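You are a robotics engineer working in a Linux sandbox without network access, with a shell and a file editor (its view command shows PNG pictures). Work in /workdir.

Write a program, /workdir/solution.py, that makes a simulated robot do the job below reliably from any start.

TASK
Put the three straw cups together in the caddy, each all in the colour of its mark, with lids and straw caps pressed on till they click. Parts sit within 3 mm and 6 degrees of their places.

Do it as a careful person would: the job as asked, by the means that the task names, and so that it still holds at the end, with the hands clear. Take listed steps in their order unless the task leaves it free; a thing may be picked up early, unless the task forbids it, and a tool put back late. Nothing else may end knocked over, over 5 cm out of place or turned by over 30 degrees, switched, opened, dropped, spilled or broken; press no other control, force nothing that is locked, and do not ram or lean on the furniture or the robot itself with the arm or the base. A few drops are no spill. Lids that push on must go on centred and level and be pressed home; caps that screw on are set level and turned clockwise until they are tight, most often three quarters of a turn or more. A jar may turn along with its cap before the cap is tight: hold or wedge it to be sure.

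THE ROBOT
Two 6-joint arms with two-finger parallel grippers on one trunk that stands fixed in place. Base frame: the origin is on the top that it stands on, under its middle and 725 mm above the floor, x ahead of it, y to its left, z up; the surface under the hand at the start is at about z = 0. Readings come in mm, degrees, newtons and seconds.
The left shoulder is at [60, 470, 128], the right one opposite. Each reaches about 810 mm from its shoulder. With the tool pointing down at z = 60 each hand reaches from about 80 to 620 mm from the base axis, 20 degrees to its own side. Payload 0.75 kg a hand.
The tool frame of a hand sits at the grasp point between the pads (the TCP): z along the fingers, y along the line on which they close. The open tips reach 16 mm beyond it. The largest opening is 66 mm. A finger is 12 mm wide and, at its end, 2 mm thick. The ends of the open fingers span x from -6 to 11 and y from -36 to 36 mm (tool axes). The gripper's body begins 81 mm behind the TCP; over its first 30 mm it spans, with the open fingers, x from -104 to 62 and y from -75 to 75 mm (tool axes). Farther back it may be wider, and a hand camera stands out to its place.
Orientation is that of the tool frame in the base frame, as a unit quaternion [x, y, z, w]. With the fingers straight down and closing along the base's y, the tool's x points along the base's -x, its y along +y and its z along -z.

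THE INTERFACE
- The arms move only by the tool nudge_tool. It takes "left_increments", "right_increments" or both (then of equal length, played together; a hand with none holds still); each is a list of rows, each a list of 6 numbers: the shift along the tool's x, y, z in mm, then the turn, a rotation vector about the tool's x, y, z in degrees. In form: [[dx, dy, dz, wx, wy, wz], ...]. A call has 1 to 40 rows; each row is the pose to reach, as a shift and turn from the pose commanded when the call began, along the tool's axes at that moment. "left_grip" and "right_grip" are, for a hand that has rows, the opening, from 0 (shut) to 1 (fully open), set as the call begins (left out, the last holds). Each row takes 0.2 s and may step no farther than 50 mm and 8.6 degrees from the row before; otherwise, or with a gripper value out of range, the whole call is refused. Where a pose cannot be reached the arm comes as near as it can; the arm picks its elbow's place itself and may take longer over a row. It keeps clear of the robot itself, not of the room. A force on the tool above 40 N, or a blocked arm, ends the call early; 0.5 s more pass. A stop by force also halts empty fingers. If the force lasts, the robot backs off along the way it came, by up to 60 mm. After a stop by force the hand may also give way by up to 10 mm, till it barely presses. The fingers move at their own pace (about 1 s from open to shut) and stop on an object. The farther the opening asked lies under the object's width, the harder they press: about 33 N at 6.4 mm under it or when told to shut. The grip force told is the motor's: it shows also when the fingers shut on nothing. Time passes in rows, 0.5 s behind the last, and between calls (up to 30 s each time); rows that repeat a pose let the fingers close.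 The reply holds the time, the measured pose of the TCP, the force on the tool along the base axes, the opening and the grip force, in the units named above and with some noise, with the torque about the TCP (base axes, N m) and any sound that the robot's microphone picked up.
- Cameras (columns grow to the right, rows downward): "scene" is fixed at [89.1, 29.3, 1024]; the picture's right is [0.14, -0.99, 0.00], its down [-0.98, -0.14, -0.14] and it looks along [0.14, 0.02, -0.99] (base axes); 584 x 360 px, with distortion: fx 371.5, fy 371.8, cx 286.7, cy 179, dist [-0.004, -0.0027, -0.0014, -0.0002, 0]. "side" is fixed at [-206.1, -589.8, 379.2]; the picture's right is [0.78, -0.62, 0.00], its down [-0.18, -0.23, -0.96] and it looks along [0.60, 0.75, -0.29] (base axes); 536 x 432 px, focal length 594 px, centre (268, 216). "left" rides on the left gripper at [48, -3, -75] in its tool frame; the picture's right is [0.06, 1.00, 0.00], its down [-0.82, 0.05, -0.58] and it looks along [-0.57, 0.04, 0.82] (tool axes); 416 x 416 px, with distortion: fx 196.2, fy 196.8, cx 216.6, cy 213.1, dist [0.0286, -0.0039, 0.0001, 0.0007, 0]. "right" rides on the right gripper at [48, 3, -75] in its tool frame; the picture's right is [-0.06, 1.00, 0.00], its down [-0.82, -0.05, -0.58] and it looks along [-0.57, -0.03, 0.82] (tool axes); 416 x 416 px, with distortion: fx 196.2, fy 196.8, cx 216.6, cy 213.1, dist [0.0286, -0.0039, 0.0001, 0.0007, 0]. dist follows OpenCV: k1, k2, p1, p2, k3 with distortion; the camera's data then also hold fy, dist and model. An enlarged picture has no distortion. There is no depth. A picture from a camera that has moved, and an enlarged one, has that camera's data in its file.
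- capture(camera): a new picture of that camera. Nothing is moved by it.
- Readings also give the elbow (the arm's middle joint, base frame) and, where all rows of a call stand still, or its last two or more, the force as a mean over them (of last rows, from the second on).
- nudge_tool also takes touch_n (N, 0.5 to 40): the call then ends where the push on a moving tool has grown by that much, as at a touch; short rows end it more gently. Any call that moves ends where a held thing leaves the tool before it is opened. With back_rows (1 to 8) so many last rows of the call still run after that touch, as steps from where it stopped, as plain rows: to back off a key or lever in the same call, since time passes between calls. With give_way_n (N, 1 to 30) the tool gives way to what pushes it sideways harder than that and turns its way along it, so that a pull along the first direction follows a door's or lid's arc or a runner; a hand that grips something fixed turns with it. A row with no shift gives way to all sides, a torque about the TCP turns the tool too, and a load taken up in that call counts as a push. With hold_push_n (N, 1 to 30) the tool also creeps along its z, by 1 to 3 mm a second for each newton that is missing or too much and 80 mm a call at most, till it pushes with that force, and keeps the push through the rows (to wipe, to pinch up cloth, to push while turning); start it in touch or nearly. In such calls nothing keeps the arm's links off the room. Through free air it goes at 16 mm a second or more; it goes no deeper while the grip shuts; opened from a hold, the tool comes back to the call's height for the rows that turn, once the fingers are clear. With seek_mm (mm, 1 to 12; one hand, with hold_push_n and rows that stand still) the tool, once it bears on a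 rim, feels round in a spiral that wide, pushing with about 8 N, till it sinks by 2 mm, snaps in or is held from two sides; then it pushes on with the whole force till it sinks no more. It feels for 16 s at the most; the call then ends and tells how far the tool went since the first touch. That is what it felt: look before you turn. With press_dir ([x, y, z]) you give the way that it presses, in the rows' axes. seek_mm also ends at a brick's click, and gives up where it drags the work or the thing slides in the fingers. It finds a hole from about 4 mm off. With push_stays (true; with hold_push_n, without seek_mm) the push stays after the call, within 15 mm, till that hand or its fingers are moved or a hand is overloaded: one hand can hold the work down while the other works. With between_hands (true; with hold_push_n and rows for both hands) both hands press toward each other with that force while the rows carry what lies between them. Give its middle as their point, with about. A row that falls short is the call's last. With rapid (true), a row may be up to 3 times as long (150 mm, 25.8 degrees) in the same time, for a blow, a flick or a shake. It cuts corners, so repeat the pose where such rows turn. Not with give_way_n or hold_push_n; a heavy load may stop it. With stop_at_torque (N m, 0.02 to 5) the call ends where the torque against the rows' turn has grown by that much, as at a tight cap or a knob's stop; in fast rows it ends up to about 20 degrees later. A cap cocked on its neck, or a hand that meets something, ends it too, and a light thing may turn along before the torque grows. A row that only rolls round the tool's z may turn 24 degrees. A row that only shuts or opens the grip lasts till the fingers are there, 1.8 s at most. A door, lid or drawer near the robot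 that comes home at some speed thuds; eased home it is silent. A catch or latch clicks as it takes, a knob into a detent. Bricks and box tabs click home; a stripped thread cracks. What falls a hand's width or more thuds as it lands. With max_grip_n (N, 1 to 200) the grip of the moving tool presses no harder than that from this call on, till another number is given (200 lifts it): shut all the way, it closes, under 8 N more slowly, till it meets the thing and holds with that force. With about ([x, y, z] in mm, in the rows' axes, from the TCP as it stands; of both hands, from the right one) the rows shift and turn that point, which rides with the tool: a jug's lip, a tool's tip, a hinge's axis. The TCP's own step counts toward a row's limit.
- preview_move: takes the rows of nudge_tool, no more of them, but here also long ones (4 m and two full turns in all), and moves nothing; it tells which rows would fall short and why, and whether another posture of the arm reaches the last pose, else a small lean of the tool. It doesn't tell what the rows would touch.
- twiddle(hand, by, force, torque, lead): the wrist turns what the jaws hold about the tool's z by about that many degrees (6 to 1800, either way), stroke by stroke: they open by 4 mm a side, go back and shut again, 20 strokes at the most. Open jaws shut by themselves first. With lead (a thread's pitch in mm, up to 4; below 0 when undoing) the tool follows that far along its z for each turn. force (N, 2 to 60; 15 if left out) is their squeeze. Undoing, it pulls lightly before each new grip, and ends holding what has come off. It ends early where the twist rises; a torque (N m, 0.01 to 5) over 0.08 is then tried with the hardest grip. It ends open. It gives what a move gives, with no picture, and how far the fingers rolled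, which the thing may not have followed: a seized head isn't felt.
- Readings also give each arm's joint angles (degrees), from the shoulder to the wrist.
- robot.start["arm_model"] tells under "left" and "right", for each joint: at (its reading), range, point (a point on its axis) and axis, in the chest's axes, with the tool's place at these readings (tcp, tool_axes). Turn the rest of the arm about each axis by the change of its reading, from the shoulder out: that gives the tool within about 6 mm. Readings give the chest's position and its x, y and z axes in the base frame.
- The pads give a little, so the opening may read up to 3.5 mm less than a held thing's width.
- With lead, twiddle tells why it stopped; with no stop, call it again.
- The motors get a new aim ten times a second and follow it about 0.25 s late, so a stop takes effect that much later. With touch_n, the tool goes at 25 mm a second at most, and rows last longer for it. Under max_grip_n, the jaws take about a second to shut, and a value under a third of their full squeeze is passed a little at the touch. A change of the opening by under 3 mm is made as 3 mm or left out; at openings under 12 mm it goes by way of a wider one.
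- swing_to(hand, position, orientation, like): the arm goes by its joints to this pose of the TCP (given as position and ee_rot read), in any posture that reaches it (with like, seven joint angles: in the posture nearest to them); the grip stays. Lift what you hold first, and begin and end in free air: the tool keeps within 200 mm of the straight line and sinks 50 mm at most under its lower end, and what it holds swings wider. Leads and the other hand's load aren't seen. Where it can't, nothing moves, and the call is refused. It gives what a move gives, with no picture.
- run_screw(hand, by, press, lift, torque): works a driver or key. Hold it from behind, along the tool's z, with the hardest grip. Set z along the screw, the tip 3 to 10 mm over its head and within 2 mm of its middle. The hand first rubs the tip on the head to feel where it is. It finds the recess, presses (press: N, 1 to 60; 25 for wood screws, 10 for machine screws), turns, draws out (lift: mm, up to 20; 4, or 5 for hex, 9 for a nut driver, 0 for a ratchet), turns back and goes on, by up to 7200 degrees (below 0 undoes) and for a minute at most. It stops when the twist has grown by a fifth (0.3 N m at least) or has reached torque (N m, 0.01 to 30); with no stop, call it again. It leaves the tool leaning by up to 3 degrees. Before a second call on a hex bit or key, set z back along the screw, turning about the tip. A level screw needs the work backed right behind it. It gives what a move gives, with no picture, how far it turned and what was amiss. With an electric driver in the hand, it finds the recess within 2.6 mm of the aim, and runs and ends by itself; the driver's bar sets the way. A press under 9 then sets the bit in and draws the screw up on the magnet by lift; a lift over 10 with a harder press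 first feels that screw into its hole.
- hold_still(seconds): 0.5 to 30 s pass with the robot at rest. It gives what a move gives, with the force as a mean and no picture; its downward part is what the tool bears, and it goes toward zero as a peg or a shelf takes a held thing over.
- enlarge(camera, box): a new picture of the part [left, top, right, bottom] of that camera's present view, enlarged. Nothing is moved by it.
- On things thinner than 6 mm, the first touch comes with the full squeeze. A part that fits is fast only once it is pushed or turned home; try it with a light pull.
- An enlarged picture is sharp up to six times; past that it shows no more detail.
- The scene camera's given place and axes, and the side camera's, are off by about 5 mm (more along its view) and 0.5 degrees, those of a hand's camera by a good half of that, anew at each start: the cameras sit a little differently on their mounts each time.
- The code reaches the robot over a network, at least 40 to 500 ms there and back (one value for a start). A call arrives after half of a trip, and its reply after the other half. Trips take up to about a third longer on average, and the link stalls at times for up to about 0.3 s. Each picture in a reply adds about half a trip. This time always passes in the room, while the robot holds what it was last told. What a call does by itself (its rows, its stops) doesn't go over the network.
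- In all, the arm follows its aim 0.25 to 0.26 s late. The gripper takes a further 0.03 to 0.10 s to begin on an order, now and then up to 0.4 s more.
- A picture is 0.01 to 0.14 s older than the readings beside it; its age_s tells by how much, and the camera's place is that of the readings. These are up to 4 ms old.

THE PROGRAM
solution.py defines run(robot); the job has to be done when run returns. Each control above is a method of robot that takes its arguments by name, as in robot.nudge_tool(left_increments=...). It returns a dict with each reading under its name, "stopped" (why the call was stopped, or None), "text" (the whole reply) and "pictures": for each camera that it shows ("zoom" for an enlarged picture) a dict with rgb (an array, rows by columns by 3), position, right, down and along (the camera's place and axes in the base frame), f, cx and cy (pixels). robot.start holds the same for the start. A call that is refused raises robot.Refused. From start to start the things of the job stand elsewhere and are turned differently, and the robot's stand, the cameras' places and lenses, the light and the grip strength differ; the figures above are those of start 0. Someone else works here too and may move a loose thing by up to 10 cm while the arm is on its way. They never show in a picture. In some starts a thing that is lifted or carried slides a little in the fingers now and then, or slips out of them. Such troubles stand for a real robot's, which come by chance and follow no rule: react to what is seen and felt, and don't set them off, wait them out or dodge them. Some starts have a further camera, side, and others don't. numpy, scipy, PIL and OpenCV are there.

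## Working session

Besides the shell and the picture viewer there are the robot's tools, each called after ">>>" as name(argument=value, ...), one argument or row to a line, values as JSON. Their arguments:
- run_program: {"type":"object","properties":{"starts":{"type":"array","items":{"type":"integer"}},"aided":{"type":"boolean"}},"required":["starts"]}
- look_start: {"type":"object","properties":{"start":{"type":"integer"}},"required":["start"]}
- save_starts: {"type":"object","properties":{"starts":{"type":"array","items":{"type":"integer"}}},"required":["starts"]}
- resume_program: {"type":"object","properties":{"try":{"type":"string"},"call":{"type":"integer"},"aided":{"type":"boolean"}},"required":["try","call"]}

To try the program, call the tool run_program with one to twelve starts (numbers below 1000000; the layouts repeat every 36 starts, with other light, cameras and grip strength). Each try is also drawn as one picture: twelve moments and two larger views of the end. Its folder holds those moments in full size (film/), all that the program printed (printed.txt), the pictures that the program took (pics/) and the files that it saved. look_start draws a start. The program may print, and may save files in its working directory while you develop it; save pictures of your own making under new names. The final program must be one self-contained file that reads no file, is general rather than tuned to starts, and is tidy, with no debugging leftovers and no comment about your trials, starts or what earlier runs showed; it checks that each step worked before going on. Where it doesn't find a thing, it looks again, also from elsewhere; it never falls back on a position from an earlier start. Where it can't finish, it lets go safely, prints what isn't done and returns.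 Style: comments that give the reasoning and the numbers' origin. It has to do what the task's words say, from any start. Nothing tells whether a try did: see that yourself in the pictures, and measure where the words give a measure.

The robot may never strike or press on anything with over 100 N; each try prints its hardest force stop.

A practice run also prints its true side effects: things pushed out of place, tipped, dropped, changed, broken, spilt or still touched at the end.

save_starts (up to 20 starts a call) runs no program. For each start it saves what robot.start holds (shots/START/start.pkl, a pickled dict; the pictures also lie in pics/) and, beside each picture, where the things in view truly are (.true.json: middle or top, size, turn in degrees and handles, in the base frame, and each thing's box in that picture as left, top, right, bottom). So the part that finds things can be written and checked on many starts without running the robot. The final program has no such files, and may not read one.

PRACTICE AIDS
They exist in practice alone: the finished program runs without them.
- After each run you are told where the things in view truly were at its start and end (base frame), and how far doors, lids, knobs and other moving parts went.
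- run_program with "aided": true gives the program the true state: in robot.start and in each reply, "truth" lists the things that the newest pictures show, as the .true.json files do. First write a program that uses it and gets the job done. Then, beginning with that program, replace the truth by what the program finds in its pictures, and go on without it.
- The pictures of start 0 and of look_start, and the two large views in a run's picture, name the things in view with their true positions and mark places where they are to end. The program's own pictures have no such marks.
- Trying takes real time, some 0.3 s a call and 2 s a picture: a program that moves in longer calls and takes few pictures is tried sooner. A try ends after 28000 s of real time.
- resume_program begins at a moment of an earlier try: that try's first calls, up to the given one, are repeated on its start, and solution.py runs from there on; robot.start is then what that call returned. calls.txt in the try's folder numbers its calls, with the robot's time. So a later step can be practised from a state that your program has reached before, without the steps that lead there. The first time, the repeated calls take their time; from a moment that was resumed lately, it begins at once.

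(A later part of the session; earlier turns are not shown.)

```bash
cd /workdir && cat src/f_world.py
```

```text
# ---------------------------------------------------------------- what stands where

def information(shift, turn, R=np.eye(3)):
    """Inverse covariance of a step from spreads in mm and degrees along the axes R."""
    A = np.kron(np.eye(2), R)
    return A @ np.diag(1 / np.r_[shift, np.array(turn) * DEG] ** 2) @ A.T


# What is left of a camera's error in one picture once all is calibrated.
VIEW_NOISE = {"scene": information([0.1] * 3, [0.01] * 3), "left": information([0.4] * 3, [0.1] * 3)}
VIEW_NOISE["right"] = VIEW_NOISE["left"]
SCENE_DOUBT = np.r_[[7.0] * 3, [0.6 * DEG] * 3]


class Thing:
    """A shape at a pose. Its place is believed near `expected`, as firmly as `belief` says."""

    def __init__(self, kind, colour, shape, T):
        self.kind, self.colour, self.shape = kind, colour, shape
        self.name = f"{colour} {kind}" if colour else kind
        self.done = False
        self.rest_at(T)

    def expect(self, T, belief):
        self.T, self.expected, self.belief = T, T, belief

    def rest_at(self, T, rise=0.1, lean=0.05):
        """On a support mainly place and heading are open; a straw leans a little in its hole."""
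        lean = max(lean, 1.5) if self.kind == "straw" and T[2, 2] > 0.9 else lean
        turn = lean if self.kind in SHAPES and T[2, 2] > 0.9 else 25
        self.expect(T, information([15, 15, rise], [lean, lean, turn]))

    @property
    def middle(self):
        return apply(self.T, self.shape.middle)

    @property
    def corners(self):
        return apply(self.T, self.shape.corners)

    @property
    def in_holder(self):
        return self.kind == "straw" and self.T[2, 2] > 0.95 and abs(self.T[2, 3] - STRAW_IN_HOLDER) < 2.5


def lying(kind, middle, yaw):
    """Pose of a round part on its side, with its top toward yaw."""
    shape = SHAPES[kind]
    slope = {"beaker": 3.15 / 85.5, "straw": 2.9 / 128, "cap": 0.0}[kind]
    axis = unit(heading(yaw) + slope * UP)
    foot = {"beaker": 26.0, "straw": 4.1, "cap": 8.5}[kind]
    return along(np.r_[middle[:2] - axis[:2] * shape.length / 2, foot], axis)


class Station:
    """The robot, its cameras and the things found so far."""

    def __init__(self, robot):
        self.robot = robot
        self.arms = {side: Arm(self, side) for side in SIDES}
        self.scene_error = np.zeros(6)
        self.things = {}
        self.fixtures = [(MAST, pose())] + [(PLINTH, pose(a.shoulder * [1, 1, 0])) for a in self.arms.values()]
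        self.floor = 0.0        # the hands stay above this
        self.sounds = []
        self.lenses = {name: View(robot.start["pictures"][name], name) for name in ("scene",) + SIDES}
        self.mounts = {side: inv(arm.chain.forward(arm.q)) @ self.lenses[side].given
                       for side, arm in self.arms.items()}

    def call(self, name, **arguments):
        reply = getattr(self.robot, name)(**arguments)
        if "left_position" in reply:
            for arm in self.arms.values():
                arm.read(reply)
            self.sounds += [text for text in reply["text"].splitlines() if "click" in text]
        return reply

    def other(self, arm):
        return self.arms["left" if arm.side == "right" else "right"]

    # ---- pictures

    def camera(self, view):
        """Calibrated pose of a view's camera, and its change with all 42 calibration values."""
        A = np.zeros((6, 42))
        if view.camera == "scene":
            A[:, :6] = np.eye(6)
            return moved(view.given, self.scene_error), A
        first = 6 + 18 * SIDES.index(view.camera)
        T, A[:, first:first + 18] = self.arms[view.camera].camera(view)
        return T, A

    def lens(self, camera, q=None):
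        """The camera's whole view as it would be now, or at q, without taking a picture."""
        view = self.lenses[camera]
        if camera != "scene":
            view.q = self.arms[camera].q if q is None else q
            view.given = self.arms[camera].chain.forward(view.q) @ self.mounts[camera]
        view.T = self.camera(view)[0]
        view.arms = {side: (arm.q if side != camera else view.q, arm.width) for side, arm in self.arms.items()}
        return view

    def look(self, camera, points=None, border=12.0):
        """A new picture: the whole view, or enlarged to the points and border mm around them."""
        lens = self.lens(camera)
        if points is None:
            picture = self.call("capture", camera=camera)["pictures"][camera]
        else:
            depth = np.maximum(lens.depth(points), 30)
            uv, pad = lens.project(points), (border * lens.f[0] / depth)[:, None]
            low, high = np.maximum((uv - pad).min(0), 0), np.minimum((uv + pad).max(0), lens.size)
            half = np.minimum(lens.size * max(((high - low) / lens.size).max(), 1 / 6), lens.size) / 2
            middle = np.clip((low + high) / 2, half, lens.size - half)
            corners = [int(round(v)) for v in np.r_[middle - half, middle + half]]
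            picture = self.call("enlarge", camera=camera, box=corners)["pictures"]["zoom"]
        view = View(picture, camera, None if points is None else lens.wood)
        if points is None:
            lens.wood = view.wood
        view.q = self.arms[camera].q if camera != "scene" else None
        view.offset, view.noise = np.zeros(6), VIEW_NOISE[camera]
        view.T = self.camera(view)[0]
        view.arms = {side: (arm.q, arm.width) for side, arm in self.arms.items()}
        return view

    def in_the_way(self, view, without=None):
        """Shape, pose and colour of all that is known to show in a view."""
        found = [(t.shape, t.T, t.colour) for t in self.things.values() if t.name != without]
        found += [(shape, T, None) for shape, T in self.fixtures]
        for side, (q, width) in view.arms.items():
            bodies = self.arms[side].bodies(q, width - 1.5)
            found += [(shape, T, None) for shape, T in (bodies[:2] if side == view.camera else bodies)]
        return found

    def blockers(self, view, thing):
        """What may hide part of a thing in a view."""
        found = self.in_the_way(view, thing.name)
        if thing.in_holder and "holder" not in self.things:
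            found.append((HOLDER, pose(thing.T[:3, 3] * [1, 1, 0]), None))

        def cone(shape, T):
            ray = apply(T, shape.middle) - view.T[:3, 3]
            return unit(ray), np.arcsin(shape.radius / np.linalg.norm(ray)) if shape.radius < np.linalg.norm(ray) else np.pi

        ray, angle = cone(thing.shape, thing.T)
        cones = [cone(shape, T) for shape, T, _ in found]
        return [b for b, (r, a) in zip(found, cones) if np.arccos(np.clip(r @ ray, -1, 1)) < a + angle]

    def edges(self, view, thing, mm):
        """A thing's edges in a view, looked for within mm of where they should be; None out of view."""
        depth = view.depth(thing.middle)
        if depth < 20 or not view.inside(view.project(thing.middle), -thing.shape.radius * view.f[0] / depth):
            return None
        reach = float(np.clip(mm * view.f[0] / depth, 2, 70)) if mm else 0
        edges = Edges(view, thing.shape, thing.T, thing.colour, reach, self.blockers(view, thing))
        edges.reach, edges.thing, edges.tolerance = reach, thing, 0.8 + 0.35 * view.f[0] / depth
        return edges

    def filled(self, thing, views):
        """The share of a part's body that shows its colour, or None where it is hidden."""
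        values = []
        for view in views:
            X = apply(thing.T, thing.shape.core)
            seen = view.inside(view.project(X), 2) & (view.depth(X) > 20)
            for shape, T, _ in self.blockers(view, thing) if seen.any() else ():
                eye = apply(inv(T), view.T[:3, 3])
                seen &= shape.hit(eye, apply(inv(T), X) - eye, 1.5) > 0.995
            values += list(view.sample(view.map(thing.colour), view.project(X)[None])[0, seen])
        return np.mean(values) if len(values) > 3 else None

    # ---- fitting

    def fit(self, things, views, reaches=(4, 2, 1), calibrate=False, noise=None):
        """Least squares over the things' poses, each picture's own error and, if asked, the calibration.

        Returns for each thing how many samples of its outline lie on an edge, and how many should.
        """
        n = 42 + 6 * (len(things) + len(views))
        slots = {id(x): slice(42 + 6 * k, 48 + 6 * k) for k, x in enumerate(list(things) + list(views))}
        doubt = np.r_[SCENE_DOUBT, ARM_DOUBT, ARM_DOUBT]
        for mm in reaches:
            sightings = [e for e in (self.edges(v, t, mm) for v in views for t in things) if e]
            for _ in range(3):
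                H, pull = np.zeros((n, n)), np.zeros(n)
                H[:42, :42] = np.diag(1 / doubt ** 2)
                pull[:42] = -calibrate * np.r_[self.scene_error, self.arms["left"].errors, self.arms["right"].errors] / doubt ** 2
                for thing in things:
                    s = slots[id(thing)]
                    H[s, s], pull[s] = thing.belief, thing.belief @ gap(thing.T, thing.expected)
                chains = {}
                for view in views:
                    s = slots[id(view)]
                    H[s, s] = view.noise if noise is None else noise
                    pull[s] = -H[s, s] @ view.offset
                    chains[id(view)] = np.zeros((6, n))
                    chains[id(view)][:, s] = np.eye(6)
                    if calibrate:
                        chains[id(view)][:, :42] = self.camera(view)[1]
                for e in sightings:
                    h, g = e.normal_form(e.view.T, e.thing.T, max(e.reach / 2, 1.0))
                    A = -carried_to(e.view.T, e.thing.T) @ chains[id(e.view)]
                    A[:, slots[id(e.thing)]] += np.eye(6)
                    H += A.T @ h @ A
                    pull += A.T @ g
                step = np.linalg.solve(H, pull)
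                self.scene_error += step[:6]
                for k, side in enumerate(SIDES):
                    self.arms[side].errors += step[6 + 18 * k:24 + 18 * k]
                for thing in things:
                    thing.T = moved(thing.T, step[slots[id(thing)]])
                for view in views:
                    view.offset = view.offset + step[slots[id(view)]]
                    view.T = moved(self.camera(view)[0], view.offset)
        covariance = np.linalg.inv(H)
        counts = np.zeros((len(things), 2))
        for e in sightings:
            counts[things.index(e.thing)] += e.support(e.view.T, e.thing.T, e.tolerance), e.expected
        for thing, (seen, expected) in zip(things, counts):
            thing.seen, thing.match = seen, seen / (expected + 4)
            thing.covariance = covariance[slots[id(thing)], slots[id(thing)]]
        self.covariance = covariance[:42, :42]

    def fit_alone(self, thing, views, reaches):
        """Fits one thing with the cameras taken as they are."""
        for mm in reaches:
            sightings = [e for e in (self.edges(v, thing, mm) for v in views) if e]
            for _ in range(3):
                H, pull = thing.belief.copy(), thing.belief @ gap(thing.T, thing.expected)
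                for e in sightings:
                    h, g = e.normal_form(e.view.T, thing.T, max(e.reach / 2, 1.0))
                    H, pull = H + h, pull + g
                thing.T = moved(thing.T, np.linalg.solve(H, pull))
        thing.seen = sum(e.support(e.view.T, thing.T, e.tolerance) for e in sightings)
        thing.match = thing.seen / (sum(e.expected for e in sightings) + 8)
        return thing

    # ---- finding

    @staticmethod
    def blobs(view, colour):
        """The pixels of each patch of a colour."""
        mask = (view.map(colour) > 0.5).astype(np.uint8)
        count, labels, stats, _ = cv2.connectedComponentsWithStats(mask)
        for k in range(1, count):
            x, y, w, h, area = stats[k]
            if area >= 10:
                rows, columns = np.nonzero(labels[y:y + h, x:x + w] == k)
                yield np.c_[columns + x, rows + y].astype(float)

    def find_caddy(self, view):
        """Three marks of different colours in a row at the wells' pitch, on a white block."""
        marks = []
        for colour in COLOURS:
            spots = [(view.on_level(b.mean(0), CADDY_TOP), len(b)) for b in self.blobs(view, colour)]
            marks.append([p for p, area in spots if on_table(p)
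                          and 200 < area * (view.depth(p) / view.f[0]) ** 2 < 2500])
        best = None
        for order in ((0, 1, 2), (1, 0, 2), (0, 2, 1)):
            for a, b, c in itertools.product(*(marks[k] for k in order)):
                if abs(np.linalg.norm(c - a) - 2 * WELL_PITCH) > 25 or np.linalg.norm(a + c - 2 * b) > 25:
                    continue
                for way in (1, -1):
                    R = rot(UP * np.arctan2(*(way * (c - a))[1::-1]))
                    caddy = Thing("caddy", None, Caddy([COLOURS[k] for k in order[::way]]),
                                  pose((a + b + c) / 3 - R @ [0, MARK_Y, CADDY_TOP], R))
                    caddy.expect(caddy.T, information([15, 15, 12], [1, 1, 10]))
                    self.fit_alone(caddy, [view], (10, 6, 3))
                    if caddy.match > 0.5 and (best is None or caddy.match > best.match):
                        best = caddy
        return best

    def guesses(self, view, kind, colour):
        """Poses in which a part would explain one of the patches of its colour."""
        shape = SHAPES[kind]
        if kind == "straw":
            # The holder's wood may be as yellow as a straw, so its free holes are tried as well.
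            feet = [t.T[:3, 3] for t in self.things.values() if t.in_holder]
            for a, b in itertools.permutations(feet, 2):
                yield pose(a + unit(b - a) * HOLDER_PITCH * (1 if np.linalg.norm(b - a) > 75 else -1))
        least, most = {"beaker": (1000, 9000), "lid": (700, 5000), "cap": (90, 800), "straw": (50, 2200)}[kind]
        for blob in self.blobs(view, colour):
            height = {"beaker": 44, "lid": 11, "cap": 8.5, "straw": 90}[kind]
            p = view.on_level(blob.mean(0), height)
            if not on_table(p) or not least < len(blob) * (view.depth(p) / view.f[0]) ** 2 < most:
                continue
            if kind == "cap":
                yield from (lying(kind, p, yaw) for yaw in np.arange(0, 360, 45) * DEG)
            elif kind == "straw":
                # Of an upright thing, the top shows farthest from the point below the camera.
                tops = view.on_level(blob, STRAW_IN_HOLDER + shape.length - 6)
                far = np.linalg.norm((tops - view.T[:3, 3])[:, :2], axis=1)
                yield pose(np.r_[tops[far > far.max() - 11].mean(0)[:2], STRAW_IN_HOLDER])
            else:
                yield pose(p * [1, 1, 0])

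    def find(self, kind, colour, views, near=None):
        """The best account of a part in these views, or None. Pictures on the leaflets fail
        because their outlines do not fit the part from more than one side."""
        tried, best = [], None
        for view in views:
            for T in self.guesses(view, kind, colour):
                if near is not None and np.linalg.norm(apply(T, SHAPES[kind].middle)[:2] - near[:2]) > 170:
                    continue
                if any(np.linalg.norm(T[:3, 3] - t[:3, 3]) < 5 and T[:3, 2] @ t[:3, 2] > 0.9 for t in tried):
                    continue
                part = Thing(kind, colour, SHAPES[kind], T)
                if (self.filled(part, [view]) or 0) < 0.25:
                    continue
                self.fit_alone(part, [view], (6, 3, 1.5))
                if part.match < 0.4 or (self.filled(part, [view]) or 0) < 0.6 or self.overlaps(part):
                    continue
                tried += [T, part.T]
                self.fit_alone(part, views, (2.5, 1.2))
                if part.match > 0.45 and (best is None or part.match > best.match):
                    best = part
        return best

    def overlaps(self, part):
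        others = [(t.shape, t.T) for t in self.things.values() if t.name != part.name]
        others += [f for f in self.fixtures if f[0] is LEAFLET]
        return any(shape.distance(apply(inv(T), part.middle)) < 0 for shape, T in others)

    def table_seen(self, view, X, margin=0):
        """For points on the table: are they in the picture with nothing known in front of them?"""
        seen = view.inside(view.project(X)) & (view.depth(X) > 50)
        for shape, T, _ in self.in_the_way(view):
            eye = apply(inv(T), view.T[:3, 3])
            seen &= shape.hit(eye, apply(inv(T), X) - eye, margin) > 0.999
        return seen

    def find_leaflets(self, views):
        """Leaning sheets: paper all over their face, and bare wood before and beside their foot."""
        masks = []
        for view in views:
            grid = np.stack(np.meshgrid(*(np.arange(0, n, 4) + 1.5 for n in view.size)), -1)
            free = self.table_seen(view, view.on_level(grid.reshape(-1, 2), 0)).reshape(grid.shape[:2])
            free = cv2.resize(cv2.erode(free.astype(np.uint8), np.ones((3, 3))), tuple(view.size)).astype(np.float32)
            masks.append((cv2.blur(1 - view.map("wood"), (3, 3)) * free, free))

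        def scores(places, band):
            across, low = np.linspace(band - 210, 210 - band, 13), np.linspace(0.02, 0.25, 5)
            face = [[134 * u, y, 265 * u] for u in (band / 300, band / 150, 0.3, 0.55) for y in across]
            front = [[-band, y, 0] for y in across]
            beside = [[134 * u, s * (210 + band), 265 * u] for u in low for s in (-1, 1)]
            c, s, means = np.cos(places[:, 2:]), np.sin(places[:, 2:]), []
            for X in map(np.array, (face, front, beside)):
                X = np.stack([places[:, :1] + c * X[:, 0] - s * X[:, 1], places[:, 1:2] + s * X[:, 0] + c * X[:, 1],
                              0 * c + X[:, 2]], -1)
                total, count = np.zeros(X.shape[:2]), np.zeros(X.shape[:2])
                for view, (paper, free) in zip(views, masks):
                    uv = view.project(X)
                    shown = view.inside(uv) & (view.depth(X) > 50)
                    total, count = total + view.sample(paper, uv) * shown, count + view.sample(free, uv) * shown
                # What cannot be seen counts as neither.
                means.append(((total + 0.05) / (count + 0.1)).mean(1))
            return means[0] - (means[1] + means[2]) / 2

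        grid = box(np.arange(420, 620, 14), np.arange(-750, 400, 20), np.array([-8, 0, 8]) * DEG)
        values, found = scores(grid, 18), []
        while values.max() > 0.3 and len(found) < 2:
            fine = grid[np.argmax(values)] + box(range(-15, 16, 3), range(-24, 25, 4), np.arange(-6, 7, 1.5) * DEG)
            x, y, yaw = fine[np.argmax(scores(fine, 5))]
            found.append((LEAFLET, pose([x, y, 0], rot(UP * yaw))))
            values[np.abs(grid[:, 1] - y) < 400] = 0
        return found

    def map_table(self, views):
        """Notes where bare wood was seen. Large dark patches elsewhere, such as a slate with food
        on it, are returned as low boxes."""
        cells = box(np.arange(0, 600, 5), np.arange(-600, 600, 5), [0]).reshape(120, 240, 3)
        wood, dark = np.zeros((2, 120, 240))
        for view in views:
            uv = view.project(cells)
            seen = self.table_seen(view, cells.reshape(-1, 3), 8).reshape(wood.shape)
            seen &= unit(view.T[:3, 3] - cells)[..., 2] > 0.45
            grey = (view.hsv[..., 1] < 0.28) & (view.hsv[..., 2] < 0.6)
            wood += seen * view.sample(view.map("wood"), uv)
            dark += seen * view.sample(grey.astype(np.float32), uv)
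        self.unknown = cKDTree(cells[wood <= dark][:, :2])
        patches = cv2.morphologyEx(((dark > 0.5) & (wood < 0.5)).astype(np.uint8), cv2.MORPH_OPEN, np.ones((2, 2)))
        patches = cv2.morphologyEx(patches, cv2.MORPH_CLOSE, np.ones((9, 9)))       # across the food
        count, labels, stats, _ = cv2.connectedComponentsWithStats(patches)
        found = []
        for k in range(1, count):
            if stats[k, 4] * 25 > 4000:
                corners = cv2.boxPoints(cv2.minAreaRect(cells[labels == k][:, :2].astype(np.float32)))
                found.append((Solid([[(x, y, z) for x, y in corners for z in (0, CLUTTER)]]), pose()))
        return found

    def align(self, view, things, span):
        """First guess for an uncalibrated hand: the turn about the fingertips, within span degrees,
        that lays the known things on their colours."""
        marks = {colour: [] for colour in COLOURS + ("white",)}
        for t in things:
            if t.kind == "caddy":
                for x, colour in zip((-WELL_PITCH, 0, WELL_PITCH), t.shape.marks):
                    marks[colour].append(apply(t.T, ring(7, CADDY_TOP, 12, (x, MARK_Y))))
                marks["white"].append(apply(t.T, box((-118, -41, 41, 118), (-42, -20, 5, 25, 42), (CADDY_TOP,))))
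            elif t.kind == "lid":
                marks[t.colour].append(apply(t.T, ring(21, 12, 8)))
            elif t.kind == "beaker":
                marks[t.colour].append(apply(t.T, np.vstack([ring(18, 20, 4), ring(20, 75, 4)])))
        turns = box(*[np.linspace(-span, span, 11) * DEG] * 3)
        R, tip = Rotation.from_rotvec(turns).as_matrix(), self.arms[view.camera].pose_at(view.q)[:3, 3]
        score = -np.sum(turns ** 2, axis=1) / (span * DEG) ** 2
        for colour, points in marks.items():
            uv = view.project(np.einsum("ni,kij->knj", np.vstack(points) - tip, R) + tip)
            score += (view.sample(cv2.GaussianBlur(view.map(colour), (0, 0), 2), uv) * view.inside(uv)).sum(1)
        best = R[np.argmax(score)]
        turned = pose(tip - best @ tip, best) @ view.T
        view.offset, view.T = gap(self.camera(view)[0], turned), turned


def on_table(p):
    """Within the arms' common reach on the table."""
    return -20 < p[0] < 680 and abs(p[1]) < 580
```

```bash
cd /workdir && cat src/g_plan.py src/h_survey.py
```

```text
# ---------------------------------------------------------------- clearances and paths

def skin(shape):
    """Points all over a shape, close enough that no part of the hand slips between them."""
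    if not hasattr(shape, "skin"):
        spacing = 5.0 if shape.radius < 80 else 8.0 if shape.radius < 140 else 18.0
        points = []
        for cloud in shape.clouds:
            for a, b, c in cloud[ConvexHull(cloud).simplices]:
                n = int(max(np.linalg.norm(b - a), np.linalg.norm(c - a), np.linalg.norm(c - b)) / spacing) + 2
                u, v = np.triu_indices(n + 1)
                points.append(a + np.outer(u / n, b - a) + np.outer(1 - v / n, c - a))
        points = np.vstack(points)
        shape.skin = points[np.unique(np.round(points / spacing), axis=0, return_index=True)[1]]
    return shape.skin


class Room:
    """Everything that one arm has to keep clear of, as points."""

    def __init__(self, station, arm, without=(), other_arm=True, extra=()):
        self.arm, self.floor = arm, station.floor
        bodies = [(t.shape, t.T) for t in station.things.values() if t not in without and t is not arm.held]
        bodies += station.fixtures + (station.other(arm).bodies() if other_arm else []) + list(extra)
        self.points = np.vstack([apply(T, skin(shape)) for shape, T in bodies])
        self.tree = cKDTree(self.points)

    def distance(self, shape, T, far=40.0):
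        near = self.tree.query_ball_point(apply(T, shape.middle), shape.radius + far)
        if not near:
            return far
        X = apply(inv(T), self.points[near])
        X = X[np.all((X > shape.corners.min(0) - far) & (X < shape.corners.max(0) + far), axis=1)]
        return min(far, shape.distance(X).min()) if len(X) else far

    def clearance(self, q, width, carrying=False):
        """The least distance of the hand and forearm from anything. Only on a journey do the table
        under the fingers and the held part count; at work the fingertips may come within 1 mm of it."""
        bodies = self.arm.bodies(q, width)[:4]
        if carrying and self.arm.held:
            bodies.append((self.arm.held.shape, bodies[2][1] @ self.arm.in_hand))
        lowest = [apply(T, shape.corners)[:, 2].min() - self.floor for shape, T in bodies]
        least = min(lowest + [40.0]) if carrying or min(lowest) < 1 else min(lowest[2:] + [40.0])
        for shape, T in bodies:
            if least > -15:
                least = min(least, self.distance(shape, T))
        return least

    def detours(self, start, goal):
        """Corners of joint paths: direct, with the shoulder raised to pass over things, or at random."""
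        yield [start, goal]
        lift, fold = np.array([0, -1, 0, 0, 0, 0]) * DEG, np.array([0, -1, 0.6, 0, 0, 0]) * DEG
        for k in (8, 16, 26, 38):
            yield [start, (start + goal) / 2 + k * lift, goal]
            yield [start, start + k * lift, goal + k * lift, goal]
            yield [start, start + k * fold, goal + k * fold, goal]
        chance = np.random.default_rng(0)
        for _ in range(60):
            offsets = chance.normal(size=(2, 6)) * [8, 10, 14, 10, 14, 0] * DEG + 14 * lift
            yield [start, start + offsets[0], goal + offsets[1], goal]

    def route(self, goal, width):
        """Joint places from here to goal."""
        arm, start = self.arm, self.arm.q
        ends = self.clearance(start, width, True), self.clearance(goal, width, True)
        best = None
        for corners in self.detours(start, goal):
            if min(arm.chain.margin(q) for q in corners[1:]) < 0.5:
                continue
            path = []
            for a, b in zip(corners, corners[1:]):
                swept = max(np.abs(b - a) @ [650, 650, 450, 250, 250, 120] / 45, np.abs(b - a).max() / (7 * DEG))
                n = int(swept) + 2
                path += [a + (b - a) * (k + 1) / n for k in range(n)]
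            # A swinging arm strays by a centimetre or two, so 28 mm are wanted except near the ends.
            spare = np.inf
            for k, q in enumerate(path):
                wanted = min(28, ends[0] - 2 + 3 * k, ends[1] - 2 + 3 * (len(path) - 1 - k))
                spare = min(spare, self.clearance(q, width, True) - wanted)
                if best is not None and spare < best[0]:
                    break
            if spare >= 0:
                return path
            if best is None or spare > best[0]:
                best = spare, path
        if best is None or best[0] < -10:
            raise Trouble(f"no free way for the {arm.side} arm")
        return best[1]


# ---------------------------------------------------------------- grasps

Handling = collections.namedtuple("Handling", "width opening force entry")
Hold = collections.namedtuple("Hold", "cost arm grasp spin")
# Width where it is gripped, opening to pass over it, grip force, and its way from first touch to its seat.
HANDLING = {"beaker": Handling(58.3, 66, 14, CADDY_TOP - WELL_FLOOR), "lid": Handling(18, 34, 200, 9),
            "straw": Handling(8, 26, 16, 97.5), "cap": Handling(18.5, 32, 200, 10)}
STANDOFF = 40.0     # the hand goes to and from a part along its fingers for this far
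HOVER = 14.0        # a part is first looked at this far above its first touch


def grasps(kind):
    """(cost, tool pose in the part's axes). The fingers close across the part's axis and are pitched
    against it with the camera toward the foot, since the wrist cannot roll the camera to the top."""
    def grasp(pitch, height, x, z):
        R = tool_axes(0, pitch * DEG)
        return pose(UP * height - R @ [x, 0, z], R)

    def on_stub(pitch, foot):
        """With the lowest corner of the fingertips 1 mm above a shoulder at that height."""
        sine = np.sin(pitch * DEG)
        return grasp(pitch, foot + 1 + (6.5 - 4 * sine) * sine, 4 * sine, 16)

    if kind == "beaker":
        return [(abs(p - 15) / 100, grasp(p, 80 - p / 15, 0, 6)) for p in (0, 15, 30, 45, 60, 80)]
    if kind == "lid":
        return [(p / 100, on_stub(p, 12)) for p in (0, 15, 30, 42, 52)]
    if kind == "straw":     # under the collar where the fingers can get there, else above it
        return ([(abs(p - 65) / 100, grasp(p, 113, 0, 10)) for p in (55, 65, 80)]
                + [(0.5, on_stub(p, 130)) for p in (0, 20, 40)])
    # A cap is taken so deep that the fingertips end 2 mm over the table when it lies on its side.
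    lying_down = [(abs(p - 80) / 100, grasp(p, 10, 0, 16 - (6.5 - 6.5 * abs(np.cos(p * DEG))) / abs(np.sin(p * DEG))))
                  for p in (90, 80, 70, 105, 120, -90, -70, -55)]
    # Out of a tight corner it can also be fetched by its two ends, though not be put on that way.
    by_ends = [(0.3, pose(UP * 10, rot([s * 90 * DEG, 0, 0])) @ pose(-13 * UP)) for s in (1, -1)]
    return lying_down + by_ends + [(0.3, grasp(p, 10, 0, 9)) for p in (0, 25, 45)]


GRASPS = {kind: grasps(kind) for kind in SHAPES}
SPINS = np.arange(0, 360, 12) * DEG


def spun(T, spin):
    """A round part's pose turned about its axis; at 0 its x points down, or ahead if it stands."""
    z = T[:3, 2]
    x = -UP if abs(z[2]) < 0.7 else heading(0)
    x = unit(x - z * (x @ z))
    return pose(T[:3, 3], np.c_[x, np.cross(z, x), z] @ rot(UP * spin))


def best_hold(room, kind, T, grasp, lift):
    """The best way to have a part at T in this grasp, with room to come and go; or None."""
    arm, opening, ranked = room.arm, HANDLING[kind].opening, []
    for spin in SPINS:
        tool = spun(T, spin) @ grasp
        if tool[2, 2] > 0.2:
            continue
        qs = []
        for way in (tool, tool @ pose(-STANDOFF * UP), shifted(tool, UP * lift)):
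            qs.append(arm.solve(way, 3))
            if qs[-1] is None or np.abs(qs[-1] - qs[0]).max() > 35 * DEG:
                break
        else:
            # Near a joint's end or the outstretched arm there is no room left for corrections.
            margin = min(min(arm.chain.margin(q), q[2] / DEG - 20) for q in qs)
            ranked.append((5 / np.clip(margin, 2, 30), spin, qs))
    best = None
    for cost, spin, qs in sorted(ranked, key=lambda r: r[0]):
        if best and cost + 10 / 30 > best.cost:
            break
        free = room.clearance(qs[0], opening)
        if free > 2.5:
            free = min(free, room.clearance(qs[1], opening), room.clearance(qs[2], opening))
        if free > 2.5 and (best is None or cost + 10 / min(free, 30) < best.cost):
            best = Hold(cost + 10 / min(free, 30), arm, grasp, spin)
    return best


# ---------------------------------------------------------------- survey

SURVEY_FLOOR = 140.0    # with the usual clearance on top, a hand passes over any straw that was overlooked
LOOSE_VIEW = information([12] * 3, [5] * 3)     # a picture from a hand that is not calibrated yet


class Survey(Station):
    """Finds the things and calibrates arms and cameras on them."""

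    def travel(self, arm, q, **options):
        if np.abs(q - arm.q).max() > 0.3 * DEG:
            arm.follow(Room(self, arm).route(q, arm.width), **options)
        self.carry(arm)

    def carry(self, arm):
        if arm.held:
            arm.held.T = arm.pose @ arm.in_hand

    def park(self, arm):
        """Beside the work and well above it, out of the scene camera's way."""
        side = np.sign(arm.shoulder[1])
        self.travel(arm, arm.solve(pose(arm.shoulder + [230, 50 * side, 190], tool_axes(-12 * DEG * side))), rest=0)

    def scene_tiles(self):
        """The work area in overlapping enlarged pictures of about 1 mm a pixel."""
        lens = self.lens("scene")
        uv = lens.project(box(np.linspace(30, 590, 8), np.linspace(-430, 490, 12), (0, 90)))
        uv = np.clip(uv, 0, lens.size)
        low, high, size = uv.min(0), uv.max(0), lens.size / 2.6
        counts = np.ceil((high - low - 0.25 * size) / (0.75 * size)).astype(int)
        views = []
        for middle in itertools.product(*(np.linspace(a + s / 2, b - s / 2, n)
                                          for a, b, s, n in zip(low, high, size, counts))):
            if np.all(np.abs(uv - middle) < 0.4 * size, axis=1).sum() > 2:
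                corners = lens.on_level(np.array([middle - size / 2, middle + size / 2]), 0)
                views.append(self.look("scene", corners, 0))
        return views

    def viewpoints(self, arm, target, count):
        """Postures that show the target above the fingers and differ as much as they can, so that
        the errors of the single joints can be told apart."""
        room, found = Room(self, arm), []
        toward = np.arctan2(*(target - arm.shoulder)[1::-1])
        for yaw, pitch, lean, reach, off in itertools.product(
                range(-150, 151, 25), (-15, 10, 35, 55), (-25, 0, 25), (170, 260), (-20, 20)):
            R = tool_axes(toward + yaw * DEG, pitch * DEG, lean * DEG)
            sight = R @ rot([off * DEG, 0, 0]) @ rot([0, -12 * DEG, 0]) @ UP
            T = pose(target - sight * (reach + 60) - R @ self.mounts[arm.side][:3, 3], R)
            q = arm.solve(T, 12)
            if q is not None and room.clearance(q, FULL_OPENING, True) > 35:
                found.append(q)
        if not found:
            return []
        spread = np.array(found) * [3, 2, 2, 1.5, 1.5, 0.6]
        chosen = [int(np.argmin(np.linalg.norm(spread - np.median(spread, axis=0), axis=1)))]
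        while len(chosen) < min(count, len(found)):
            chosen.append(int(np.argmax(np.linalg.norm(spread[:, None] - spread[chosen], axis=2).min(1))))
        tour = [chosen.pop(0)]
        while chosen:
            tour.append(chosen.pop(int(np.argmin(np.abs(np.array(found)[chosen] - found[tour[-1]]).sum(1)))))
        return [found[k] for k in tour]

    def missing(self):
        return [(kind, colour) for kind in SHAPES for colour in COLOURS if f"{colour} {kind}" not in self.things]

    def search(self, views):
        for kind, colour in self.missing():
            part = self.find(kind, colour, views)
            if part:
                part.rest_at(part.T)
                self.things[part.name] = part
        self.place_holder()

    def place_holder(self):
        """The holder lies under the row of straws."""
        feet = [t.T[:2, 3] for t in self.things.values() if t.kind == "straw"]
        if len(feet) == 3:
            middle = np.mean(feet, axis=0)
            row = np.linalg.svd(feet - middle)[2][0]
            self.things["holder"] = Thing("holder", None, HOLDER,
                                          pose(np.r_[middle, 0], rot(UP * np.arctan2(row[1], row[0]))))

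    def landmarks(self):
        return [t for t in self.things.values() if t.kind != "holder"]

    def calibrate(self, arm, views):
        """Adds views of the caddy and the parts around it from many postures, and fits the arm to them."""
        marks, caddy, good = self.landmarks(), self.things["caddy"], 0
        for q in self.viewpoints(arm, caddy.middle, 8):
            try:
                self.travel(arm, q, rest=3)
            except Trouble:
                continue
            view = self.look(arm.side)
            self.align(view, marks, 7 if good < 2 else 3)
            kept = [(t.T, t.expected, t.belief) for t in marks]
            for t in marks:
                t.expect(t.T, information([0.5] * 3, [0.1] * 3))
            self.fit(marks, [view], (10, 5, 2.5), noise=LOOSE_VIEW)
            DBG('view', arm.side, round(caddy.match, 2), view.offset[:3], view.offset[3:] / DEG)
            for t, (T, expected, belief) in zip(marks, kept):
                t.T, t.expected, t.belief = T, expected, belief
            if caddy.match > 0.5:
                views.append(view)
                good += 1
                if good in (1, 2, 4):
                    self.fit(marks, views, (2,), calibrate=True)
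        self.park(arm)
        return good

    def survey(self):
        self.floor = SURVEY_FLOOR
        for arm in self.arms.values():
            self.park(arm)
        whole, tiles = self.look("scene"), self.scene_tiles()
        found = [c for c in map(self.find_caddy, tiles + [whole]) if c]
        if not found:
            raise Trouble("the caddy was not found")
        caddy = self.things["caddy"] = max(found, key=lambda c: c.seen)
        caddy.rest_at(pose(caddy.T[:3, 3] * [1, 1, 0], rot(UP * np.arctan2(caddy.T[1, 0], caddy.T[0, 0]))))
        self.fit([caddy], tiles, (6, 3, 1.5), calibrate=True)
        self.search(tiles)
        own = list(self.fixtures)
        self.fixtures = own + self.find_leaflets([whole])
        views = list(tiles)
        for arm in self.arms.values():
            self.calibrate(arm, views)
        self.fit(self.landmarks(), views, (2,), calibrate=True)
        whole.T = self.camera(whole)[0]
        wide = [whole] + views[len(tiles):]
        self.fixtures = own
        self.fixtures = own + self.find_leaflets(wide)
        for t in self.landmarks():
            if t.match < 0.4 and t is not caddy:
                del self.things[t.name]
        self.search(views)
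        self.fit(self.landmarks(), views, (1.5, 1), calibrate=True)
        self.place_holder()
        self.fixtures += self.map_table(wide)
        self.floor = 0.0
        return views
```

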